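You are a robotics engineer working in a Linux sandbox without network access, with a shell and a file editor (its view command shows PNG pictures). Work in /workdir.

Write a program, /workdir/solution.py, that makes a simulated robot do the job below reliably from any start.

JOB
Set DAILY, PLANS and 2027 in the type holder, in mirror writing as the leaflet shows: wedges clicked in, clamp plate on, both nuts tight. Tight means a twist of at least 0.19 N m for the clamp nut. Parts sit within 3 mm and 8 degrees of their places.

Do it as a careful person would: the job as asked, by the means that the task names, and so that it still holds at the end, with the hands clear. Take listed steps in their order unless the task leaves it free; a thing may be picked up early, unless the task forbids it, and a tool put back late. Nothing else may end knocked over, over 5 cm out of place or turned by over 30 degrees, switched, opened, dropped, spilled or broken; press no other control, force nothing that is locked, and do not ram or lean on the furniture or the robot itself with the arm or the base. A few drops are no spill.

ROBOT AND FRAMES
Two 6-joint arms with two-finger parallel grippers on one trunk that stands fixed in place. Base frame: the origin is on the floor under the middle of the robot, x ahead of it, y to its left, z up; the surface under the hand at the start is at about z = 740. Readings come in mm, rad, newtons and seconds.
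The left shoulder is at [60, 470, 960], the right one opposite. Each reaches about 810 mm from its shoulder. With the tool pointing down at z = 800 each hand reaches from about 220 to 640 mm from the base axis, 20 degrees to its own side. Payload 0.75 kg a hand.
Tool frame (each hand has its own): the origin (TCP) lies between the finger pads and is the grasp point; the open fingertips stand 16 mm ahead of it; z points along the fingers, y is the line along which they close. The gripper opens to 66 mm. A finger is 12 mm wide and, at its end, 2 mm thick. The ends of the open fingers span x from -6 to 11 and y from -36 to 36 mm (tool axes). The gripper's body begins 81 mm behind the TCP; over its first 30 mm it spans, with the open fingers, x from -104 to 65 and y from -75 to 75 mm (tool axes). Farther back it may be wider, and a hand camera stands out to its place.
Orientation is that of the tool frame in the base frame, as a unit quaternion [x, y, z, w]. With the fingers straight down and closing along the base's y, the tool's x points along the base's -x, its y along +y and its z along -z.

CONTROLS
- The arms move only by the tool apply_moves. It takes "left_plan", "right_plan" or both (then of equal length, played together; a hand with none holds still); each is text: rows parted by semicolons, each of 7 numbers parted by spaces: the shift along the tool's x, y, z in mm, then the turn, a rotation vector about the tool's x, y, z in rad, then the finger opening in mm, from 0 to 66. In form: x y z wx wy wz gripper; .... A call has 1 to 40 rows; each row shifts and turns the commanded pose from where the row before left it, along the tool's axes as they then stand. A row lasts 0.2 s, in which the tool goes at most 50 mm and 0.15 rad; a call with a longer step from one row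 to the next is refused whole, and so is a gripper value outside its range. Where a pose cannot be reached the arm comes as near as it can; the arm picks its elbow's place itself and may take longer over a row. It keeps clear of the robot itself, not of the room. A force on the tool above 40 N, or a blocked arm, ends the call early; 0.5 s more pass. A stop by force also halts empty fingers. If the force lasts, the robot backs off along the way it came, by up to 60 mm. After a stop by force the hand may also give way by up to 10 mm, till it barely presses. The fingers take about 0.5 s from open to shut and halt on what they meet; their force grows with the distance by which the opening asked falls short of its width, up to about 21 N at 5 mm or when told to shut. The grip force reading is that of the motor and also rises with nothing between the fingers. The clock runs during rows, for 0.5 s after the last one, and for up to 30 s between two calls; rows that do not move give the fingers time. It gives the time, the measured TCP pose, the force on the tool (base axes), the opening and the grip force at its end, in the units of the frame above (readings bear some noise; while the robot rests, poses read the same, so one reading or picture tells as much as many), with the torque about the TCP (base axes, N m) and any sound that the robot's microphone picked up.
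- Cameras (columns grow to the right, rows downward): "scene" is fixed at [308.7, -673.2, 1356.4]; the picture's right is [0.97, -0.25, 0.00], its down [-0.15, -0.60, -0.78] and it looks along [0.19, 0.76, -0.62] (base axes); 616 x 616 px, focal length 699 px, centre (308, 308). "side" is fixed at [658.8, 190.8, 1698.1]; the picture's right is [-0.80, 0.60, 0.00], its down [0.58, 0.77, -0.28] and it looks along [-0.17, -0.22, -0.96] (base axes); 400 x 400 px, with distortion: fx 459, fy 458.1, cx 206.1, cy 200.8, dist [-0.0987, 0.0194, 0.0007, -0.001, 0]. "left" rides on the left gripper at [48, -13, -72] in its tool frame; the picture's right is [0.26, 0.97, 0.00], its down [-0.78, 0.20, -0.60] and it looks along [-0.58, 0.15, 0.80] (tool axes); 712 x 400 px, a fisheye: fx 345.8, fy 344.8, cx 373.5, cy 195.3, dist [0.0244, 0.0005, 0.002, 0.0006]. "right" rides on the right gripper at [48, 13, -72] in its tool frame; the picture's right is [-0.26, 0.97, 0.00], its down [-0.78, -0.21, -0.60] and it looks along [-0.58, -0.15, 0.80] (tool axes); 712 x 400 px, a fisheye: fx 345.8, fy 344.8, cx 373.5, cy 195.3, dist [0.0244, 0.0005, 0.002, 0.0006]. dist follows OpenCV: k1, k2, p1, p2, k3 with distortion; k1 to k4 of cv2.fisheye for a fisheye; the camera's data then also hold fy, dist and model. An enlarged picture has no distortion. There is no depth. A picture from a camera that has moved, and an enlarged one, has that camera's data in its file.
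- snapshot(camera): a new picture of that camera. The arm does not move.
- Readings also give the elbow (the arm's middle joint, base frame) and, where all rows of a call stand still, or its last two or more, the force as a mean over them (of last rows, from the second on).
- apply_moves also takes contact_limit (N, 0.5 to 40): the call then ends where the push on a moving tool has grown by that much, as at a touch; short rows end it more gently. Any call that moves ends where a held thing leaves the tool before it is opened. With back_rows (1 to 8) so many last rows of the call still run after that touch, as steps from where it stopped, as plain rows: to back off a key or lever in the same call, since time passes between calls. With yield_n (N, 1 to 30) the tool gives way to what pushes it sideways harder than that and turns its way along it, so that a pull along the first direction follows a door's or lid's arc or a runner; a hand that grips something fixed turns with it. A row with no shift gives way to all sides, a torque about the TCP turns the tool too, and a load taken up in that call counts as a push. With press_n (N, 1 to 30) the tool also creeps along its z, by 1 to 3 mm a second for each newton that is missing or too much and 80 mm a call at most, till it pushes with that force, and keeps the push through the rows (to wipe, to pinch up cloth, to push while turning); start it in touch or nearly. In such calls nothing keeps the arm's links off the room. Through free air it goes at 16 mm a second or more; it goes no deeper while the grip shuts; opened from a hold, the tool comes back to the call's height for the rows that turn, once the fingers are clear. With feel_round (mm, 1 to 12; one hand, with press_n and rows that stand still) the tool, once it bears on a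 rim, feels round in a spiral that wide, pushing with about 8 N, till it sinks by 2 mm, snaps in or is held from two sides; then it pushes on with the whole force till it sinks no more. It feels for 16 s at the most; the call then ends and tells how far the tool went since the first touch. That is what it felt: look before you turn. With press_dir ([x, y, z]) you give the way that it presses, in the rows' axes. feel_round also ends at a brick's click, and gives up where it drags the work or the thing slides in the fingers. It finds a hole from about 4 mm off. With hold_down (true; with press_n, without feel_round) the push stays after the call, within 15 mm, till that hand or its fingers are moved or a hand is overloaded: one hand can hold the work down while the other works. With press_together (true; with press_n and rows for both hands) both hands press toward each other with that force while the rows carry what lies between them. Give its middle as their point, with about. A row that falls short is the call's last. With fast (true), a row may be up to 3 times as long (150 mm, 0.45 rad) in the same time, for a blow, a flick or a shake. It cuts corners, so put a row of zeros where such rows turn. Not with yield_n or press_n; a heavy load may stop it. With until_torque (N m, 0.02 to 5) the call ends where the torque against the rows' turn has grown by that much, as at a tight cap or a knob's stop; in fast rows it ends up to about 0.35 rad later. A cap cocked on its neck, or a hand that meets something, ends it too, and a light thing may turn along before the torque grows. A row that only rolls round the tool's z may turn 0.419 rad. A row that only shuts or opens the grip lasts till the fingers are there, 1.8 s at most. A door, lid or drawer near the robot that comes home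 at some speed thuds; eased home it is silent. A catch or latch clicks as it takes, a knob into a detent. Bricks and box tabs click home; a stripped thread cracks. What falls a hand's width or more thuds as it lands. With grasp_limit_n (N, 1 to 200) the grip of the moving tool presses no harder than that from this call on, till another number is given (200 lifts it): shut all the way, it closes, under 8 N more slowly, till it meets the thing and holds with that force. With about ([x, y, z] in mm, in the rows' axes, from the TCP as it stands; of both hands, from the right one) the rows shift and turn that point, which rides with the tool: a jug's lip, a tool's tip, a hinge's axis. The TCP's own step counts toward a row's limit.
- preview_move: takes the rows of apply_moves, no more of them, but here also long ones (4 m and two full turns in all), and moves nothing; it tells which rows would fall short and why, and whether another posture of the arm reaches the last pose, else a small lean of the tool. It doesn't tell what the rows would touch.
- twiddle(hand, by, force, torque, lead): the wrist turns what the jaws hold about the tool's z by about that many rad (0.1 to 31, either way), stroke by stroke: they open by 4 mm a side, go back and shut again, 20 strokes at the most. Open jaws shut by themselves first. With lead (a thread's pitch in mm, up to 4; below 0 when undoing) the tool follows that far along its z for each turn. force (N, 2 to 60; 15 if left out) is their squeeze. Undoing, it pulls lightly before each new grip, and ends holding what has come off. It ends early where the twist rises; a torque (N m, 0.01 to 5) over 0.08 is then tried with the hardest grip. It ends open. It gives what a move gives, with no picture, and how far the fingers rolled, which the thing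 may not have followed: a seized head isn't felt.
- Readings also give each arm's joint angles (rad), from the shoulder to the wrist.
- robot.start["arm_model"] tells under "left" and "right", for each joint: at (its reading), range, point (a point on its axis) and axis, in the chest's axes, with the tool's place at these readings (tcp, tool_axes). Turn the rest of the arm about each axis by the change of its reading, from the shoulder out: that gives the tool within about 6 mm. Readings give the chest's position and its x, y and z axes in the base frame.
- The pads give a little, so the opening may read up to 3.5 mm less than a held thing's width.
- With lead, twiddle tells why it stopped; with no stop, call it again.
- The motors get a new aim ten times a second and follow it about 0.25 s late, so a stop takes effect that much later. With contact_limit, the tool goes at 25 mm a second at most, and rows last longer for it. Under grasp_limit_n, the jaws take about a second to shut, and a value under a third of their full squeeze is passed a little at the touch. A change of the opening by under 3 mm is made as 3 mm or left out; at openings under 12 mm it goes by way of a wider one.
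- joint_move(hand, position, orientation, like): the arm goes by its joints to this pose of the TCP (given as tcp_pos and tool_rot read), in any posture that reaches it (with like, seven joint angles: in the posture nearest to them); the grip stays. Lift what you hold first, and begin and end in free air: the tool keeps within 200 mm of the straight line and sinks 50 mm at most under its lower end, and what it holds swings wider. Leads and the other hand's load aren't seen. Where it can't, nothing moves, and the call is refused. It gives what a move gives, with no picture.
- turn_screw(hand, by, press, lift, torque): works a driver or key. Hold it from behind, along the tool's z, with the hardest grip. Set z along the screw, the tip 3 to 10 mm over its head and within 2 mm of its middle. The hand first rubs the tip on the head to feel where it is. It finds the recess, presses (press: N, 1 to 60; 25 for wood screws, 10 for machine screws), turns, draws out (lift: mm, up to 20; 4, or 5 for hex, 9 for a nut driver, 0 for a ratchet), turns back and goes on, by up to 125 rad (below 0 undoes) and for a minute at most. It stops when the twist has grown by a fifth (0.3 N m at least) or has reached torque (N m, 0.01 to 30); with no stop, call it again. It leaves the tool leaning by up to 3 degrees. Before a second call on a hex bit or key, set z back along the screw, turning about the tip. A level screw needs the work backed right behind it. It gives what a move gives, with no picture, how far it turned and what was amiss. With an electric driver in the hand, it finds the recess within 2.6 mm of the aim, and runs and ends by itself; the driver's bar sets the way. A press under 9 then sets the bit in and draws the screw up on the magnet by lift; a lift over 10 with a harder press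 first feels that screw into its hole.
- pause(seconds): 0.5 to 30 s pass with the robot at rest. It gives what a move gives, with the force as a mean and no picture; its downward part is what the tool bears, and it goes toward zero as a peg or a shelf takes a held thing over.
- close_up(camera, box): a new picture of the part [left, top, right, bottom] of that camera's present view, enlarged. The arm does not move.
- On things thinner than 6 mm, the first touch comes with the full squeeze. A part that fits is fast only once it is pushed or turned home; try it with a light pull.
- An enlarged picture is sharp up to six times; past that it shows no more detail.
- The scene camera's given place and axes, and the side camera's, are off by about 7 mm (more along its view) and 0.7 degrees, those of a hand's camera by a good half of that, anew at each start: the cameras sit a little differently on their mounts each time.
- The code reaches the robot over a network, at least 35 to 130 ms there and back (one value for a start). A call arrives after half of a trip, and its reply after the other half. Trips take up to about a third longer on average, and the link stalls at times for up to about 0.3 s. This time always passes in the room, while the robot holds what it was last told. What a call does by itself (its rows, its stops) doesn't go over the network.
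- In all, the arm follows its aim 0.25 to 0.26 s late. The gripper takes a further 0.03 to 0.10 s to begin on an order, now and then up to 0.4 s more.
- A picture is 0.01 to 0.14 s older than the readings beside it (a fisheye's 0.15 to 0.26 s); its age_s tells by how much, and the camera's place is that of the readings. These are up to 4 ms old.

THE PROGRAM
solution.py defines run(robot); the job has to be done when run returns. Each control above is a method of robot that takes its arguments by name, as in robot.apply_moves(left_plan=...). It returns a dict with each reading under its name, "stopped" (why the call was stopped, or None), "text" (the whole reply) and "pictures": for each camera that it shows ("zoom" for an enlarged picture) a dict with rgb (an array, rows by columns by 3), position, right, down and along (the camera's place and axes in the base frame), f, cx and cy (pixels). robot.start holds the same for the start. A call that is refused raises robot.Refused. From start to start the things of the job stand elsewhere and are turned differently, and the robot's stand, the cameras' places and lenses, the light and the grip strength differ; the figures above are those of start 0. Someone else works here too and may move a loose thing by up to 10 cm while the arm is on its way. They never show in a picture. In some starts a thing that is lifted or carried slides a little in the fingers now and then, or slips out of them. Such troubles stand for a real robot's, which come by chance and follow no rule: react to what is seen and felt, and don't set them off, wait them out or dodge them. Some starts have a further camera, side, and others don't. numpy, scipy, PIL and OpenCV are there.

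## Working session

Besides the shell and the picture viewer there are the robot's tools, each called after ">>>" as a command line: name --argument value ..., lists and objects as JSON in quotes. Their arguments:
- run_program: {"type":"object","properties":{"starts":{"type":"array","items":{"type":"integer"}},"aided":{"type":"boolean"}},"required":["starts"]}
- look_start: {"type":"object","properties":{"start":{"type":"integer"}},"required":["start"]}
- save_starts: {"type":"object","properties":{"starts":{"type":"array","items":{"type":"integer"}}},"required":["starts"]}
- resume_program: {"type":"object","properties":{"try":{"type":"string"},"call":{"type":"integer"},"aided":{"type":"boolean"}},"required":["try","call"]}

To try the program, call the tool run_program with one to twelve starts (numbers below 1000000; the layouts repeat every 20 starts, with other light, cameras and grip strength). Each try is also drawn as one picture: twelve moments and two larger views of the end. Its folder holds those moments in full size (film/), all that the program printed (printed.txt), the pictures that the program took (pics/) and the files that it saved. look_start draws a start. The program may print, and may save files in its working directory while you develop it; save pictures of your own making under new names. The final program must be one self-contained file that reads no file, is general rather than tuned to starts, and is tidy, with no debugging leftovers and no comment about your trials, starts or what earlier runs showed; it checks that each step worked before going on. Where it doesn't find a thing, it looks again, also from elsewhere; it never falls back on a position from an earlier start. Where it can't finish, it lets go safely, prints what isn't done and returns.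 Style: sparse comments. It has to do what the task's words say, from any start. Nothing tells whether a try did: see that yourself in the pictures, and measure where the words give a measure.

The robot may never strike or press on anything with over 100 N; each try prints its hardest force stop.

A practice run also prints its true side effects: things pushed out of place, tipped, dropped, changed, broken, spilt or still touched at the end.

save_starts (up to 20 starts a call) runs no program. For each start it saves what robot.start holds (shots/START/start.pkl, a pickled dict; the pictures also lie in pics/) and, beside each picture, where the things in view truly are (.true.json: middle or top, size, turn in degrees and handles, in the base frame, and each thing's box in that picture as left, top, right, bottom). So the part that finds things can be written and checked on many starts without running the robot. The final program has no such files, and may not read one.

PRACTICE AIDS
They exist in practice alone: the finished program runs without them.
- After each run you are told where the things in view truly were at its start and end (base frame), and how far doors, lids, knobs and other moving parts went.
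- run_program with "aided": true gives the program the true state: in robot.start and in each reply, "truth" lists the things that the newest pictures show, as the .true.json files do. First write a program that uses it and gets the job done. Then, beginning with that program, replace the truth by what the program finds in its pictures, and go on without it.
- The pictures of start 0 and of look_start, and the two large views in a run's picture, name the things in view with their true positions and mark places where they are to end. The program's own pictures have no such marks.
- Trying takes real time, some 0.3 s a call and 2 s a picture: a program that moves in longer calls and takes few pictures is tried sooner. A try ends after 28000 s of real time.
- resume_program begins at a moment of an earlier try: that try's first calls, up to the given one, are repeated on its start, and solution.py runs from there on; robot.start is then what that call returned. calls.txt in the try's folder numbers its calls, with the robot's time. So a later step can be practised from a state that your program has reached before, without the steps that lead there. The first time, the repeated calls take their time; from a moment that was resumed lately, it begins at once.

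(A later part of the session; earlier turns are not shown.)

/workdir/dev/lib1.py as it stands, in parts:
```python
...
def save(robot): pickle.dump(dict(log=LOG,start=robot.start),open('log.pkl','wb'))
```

View /tmp/mont.png

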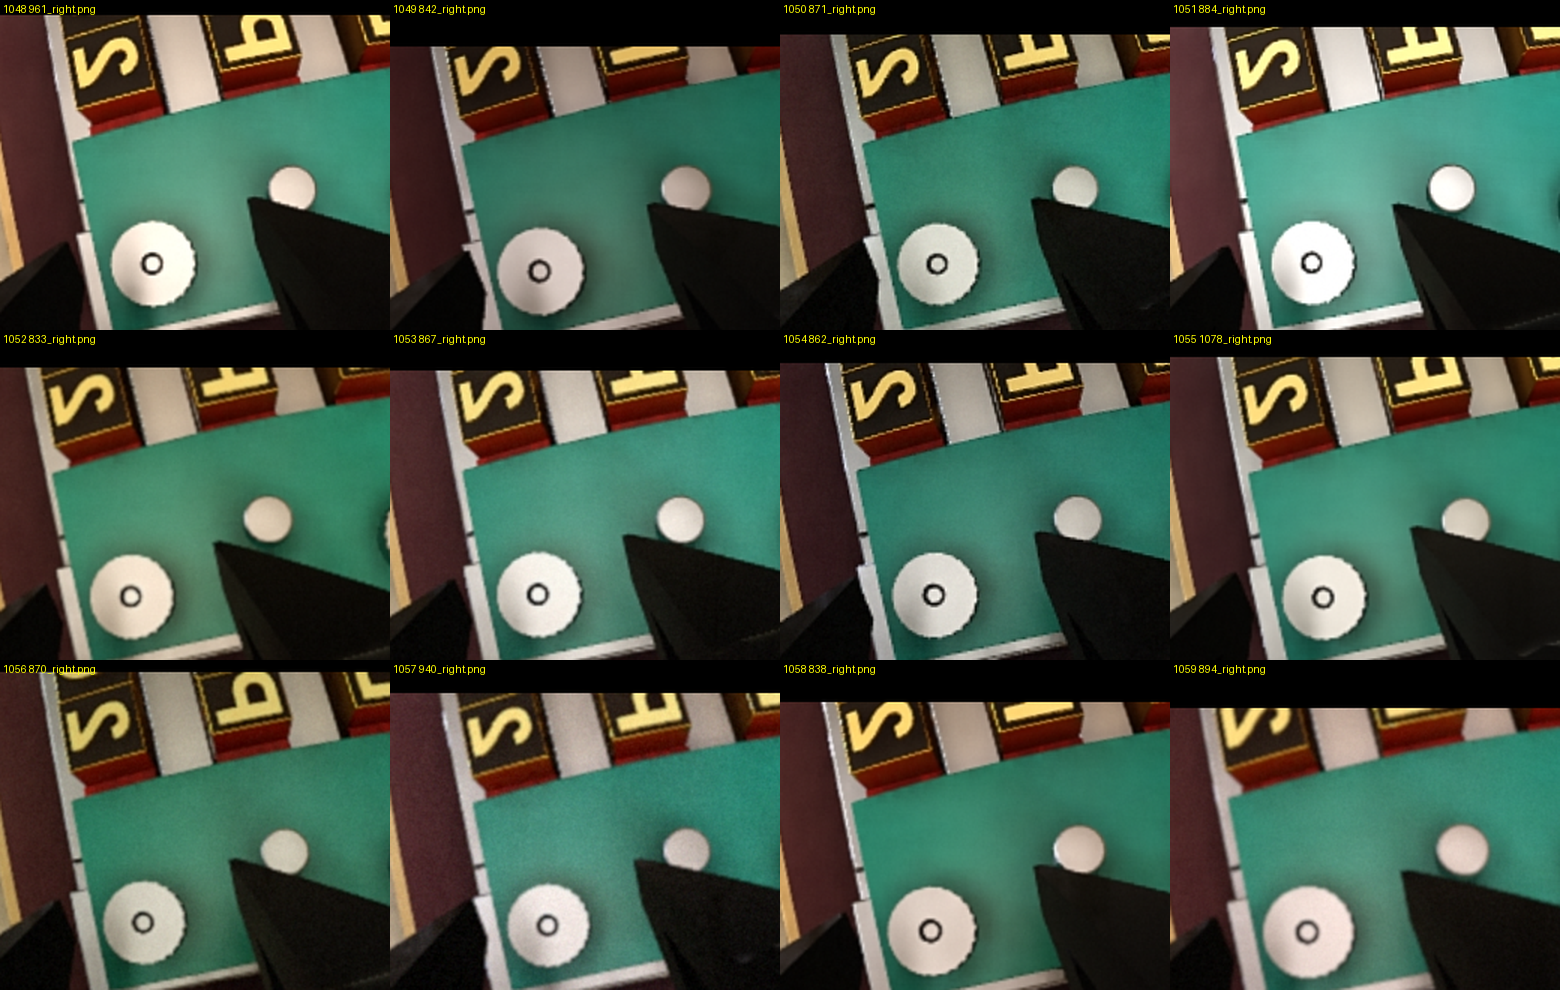

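```bash
cd /workdir && cat > /tmp/mont2.py <<'E'
import glob,sys,numpy as np
from PIL import Image,ImageDraw
tiles=[]
for d in sorted(glob.glob(sys.argv[1])):
    fs=sorted(glob.glob(d+'/pics/*_right.png'),key=lambda f:int(f.split('/')[-1].split('_')[0]))
    im=Image.open(fs[-1]).convert('RGB').crop((220,0,712,330)).resize((390,262),Image.LANCZOS)
    sc=Image.open(sorted(glob.glob(d+'/film/*.png'))[-1]).convert('RGB')
    s=sc.width/616
    sc=sc.crop([int(v*s) for v in (260,215,440,365)]).resize((314,262),Image.LANCZOS)
    t=Image.new('RGB',(704,262)); t.paste(im,(0,0)); t.paste(sc,(390,0))
    ImageDraw.Draw(t).text((3,3),d[-4:],fill=(255,255,0))
    tiles.append(t)
W=2
M=Image.new('RGB',(704*W,262*((len(tiles)+W-1)//W)))
for i,t in enumerate(tiles): M.paste(t,(704*(i%W),262*(i//W)))
M.save('/tmp/mont2.png')
E
python3 /tmp/mont2.py 'runs/039_start*'; grep -c "Not done" runs/039_start*/printed.txt | tr '\n' ' '; echo; grep -n "#" solution.py | head -40; grep -n "open(\|import \|truth\|pickle" solution.py; cmp solution.py runs/039_start1059/solution.py && echo same
```

```text
runs/039_start1048/printed.txt:0 runs/039_start1049/printed.txt:0 runs/039_start1050/printed.txt:0 runs/039_start1051/printed.txt:0 runs/039_start1052/printed.txt:0 runs/039_start1053/printed.txt:0 runs/039_start1054/printed.txt:0 runs/039_start1055/printed.txt:0 runs/039_start1056/printed.txt:0 runs/039_start1057/printed.txt:0 runs/039_start1058/printed.txt:0 runs/039_start1059/printed.txt:0 
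24:# Outlines of the mirrored type faces, in tenths of a millimetre.
125:# What may cover a spot in a picture; an outline is looked for under everything up to its own level.
511:# How far a joint's command has to lead it when it rises and when it falls, and by how much that may vary.
537:        # Joint offsets, the holder's place and yaw in the base frame, and a local error of the tool.
835:    # Getting about and seeing
965:    # Taking and letting go
1106:    # Parts that have fallen
1184:    # The channels
1347:    # The clamp
6:from itertools import product
8:import cv2
9:import numpy as np
10:from numpy.lib.stride_tricks import sliding_window_view
11:from scipy import ndimage as ndi
12:from scipy.linalg import block_diag
13:from scipy.optimize import least_squares
14:from scipy.spatial.transform import Rotation
same
```

View /tmp/mont2.png

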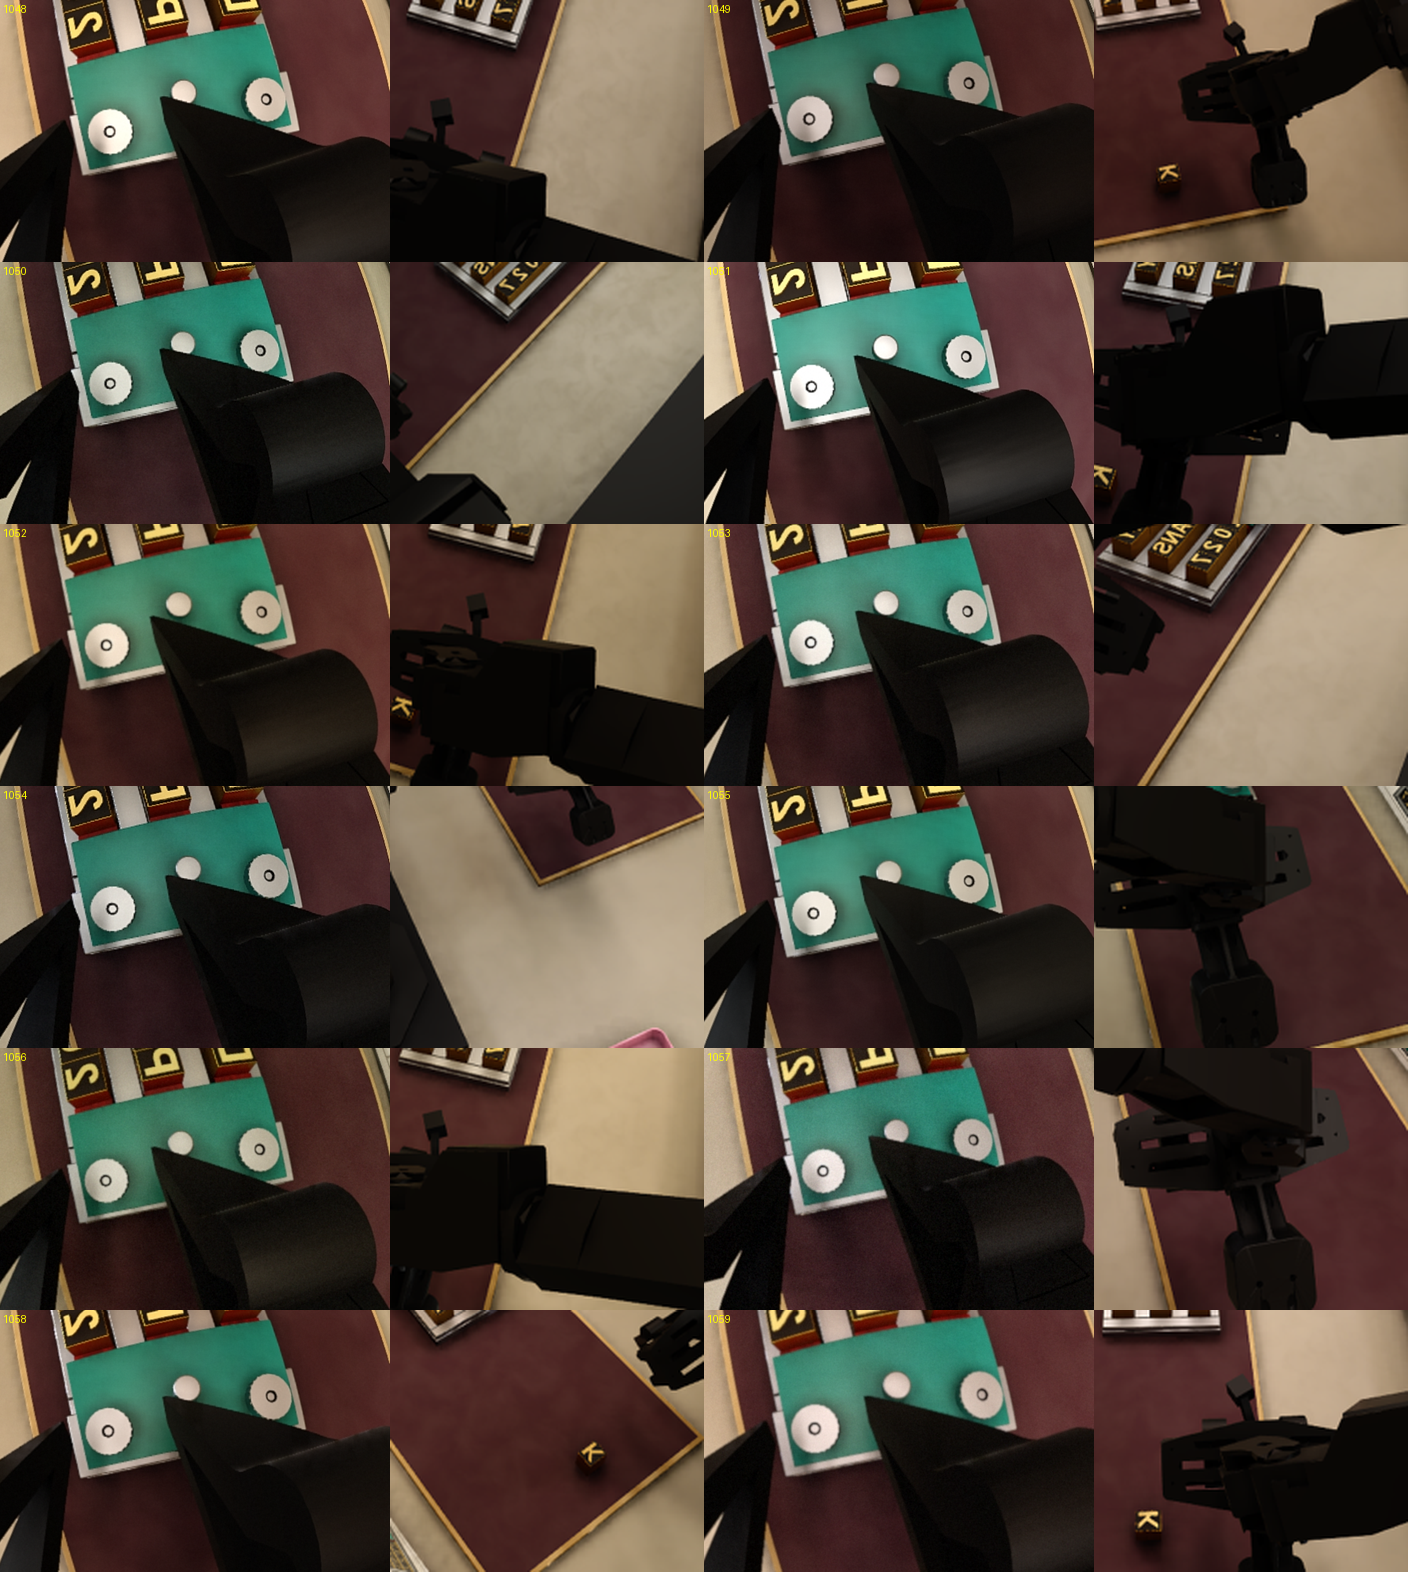

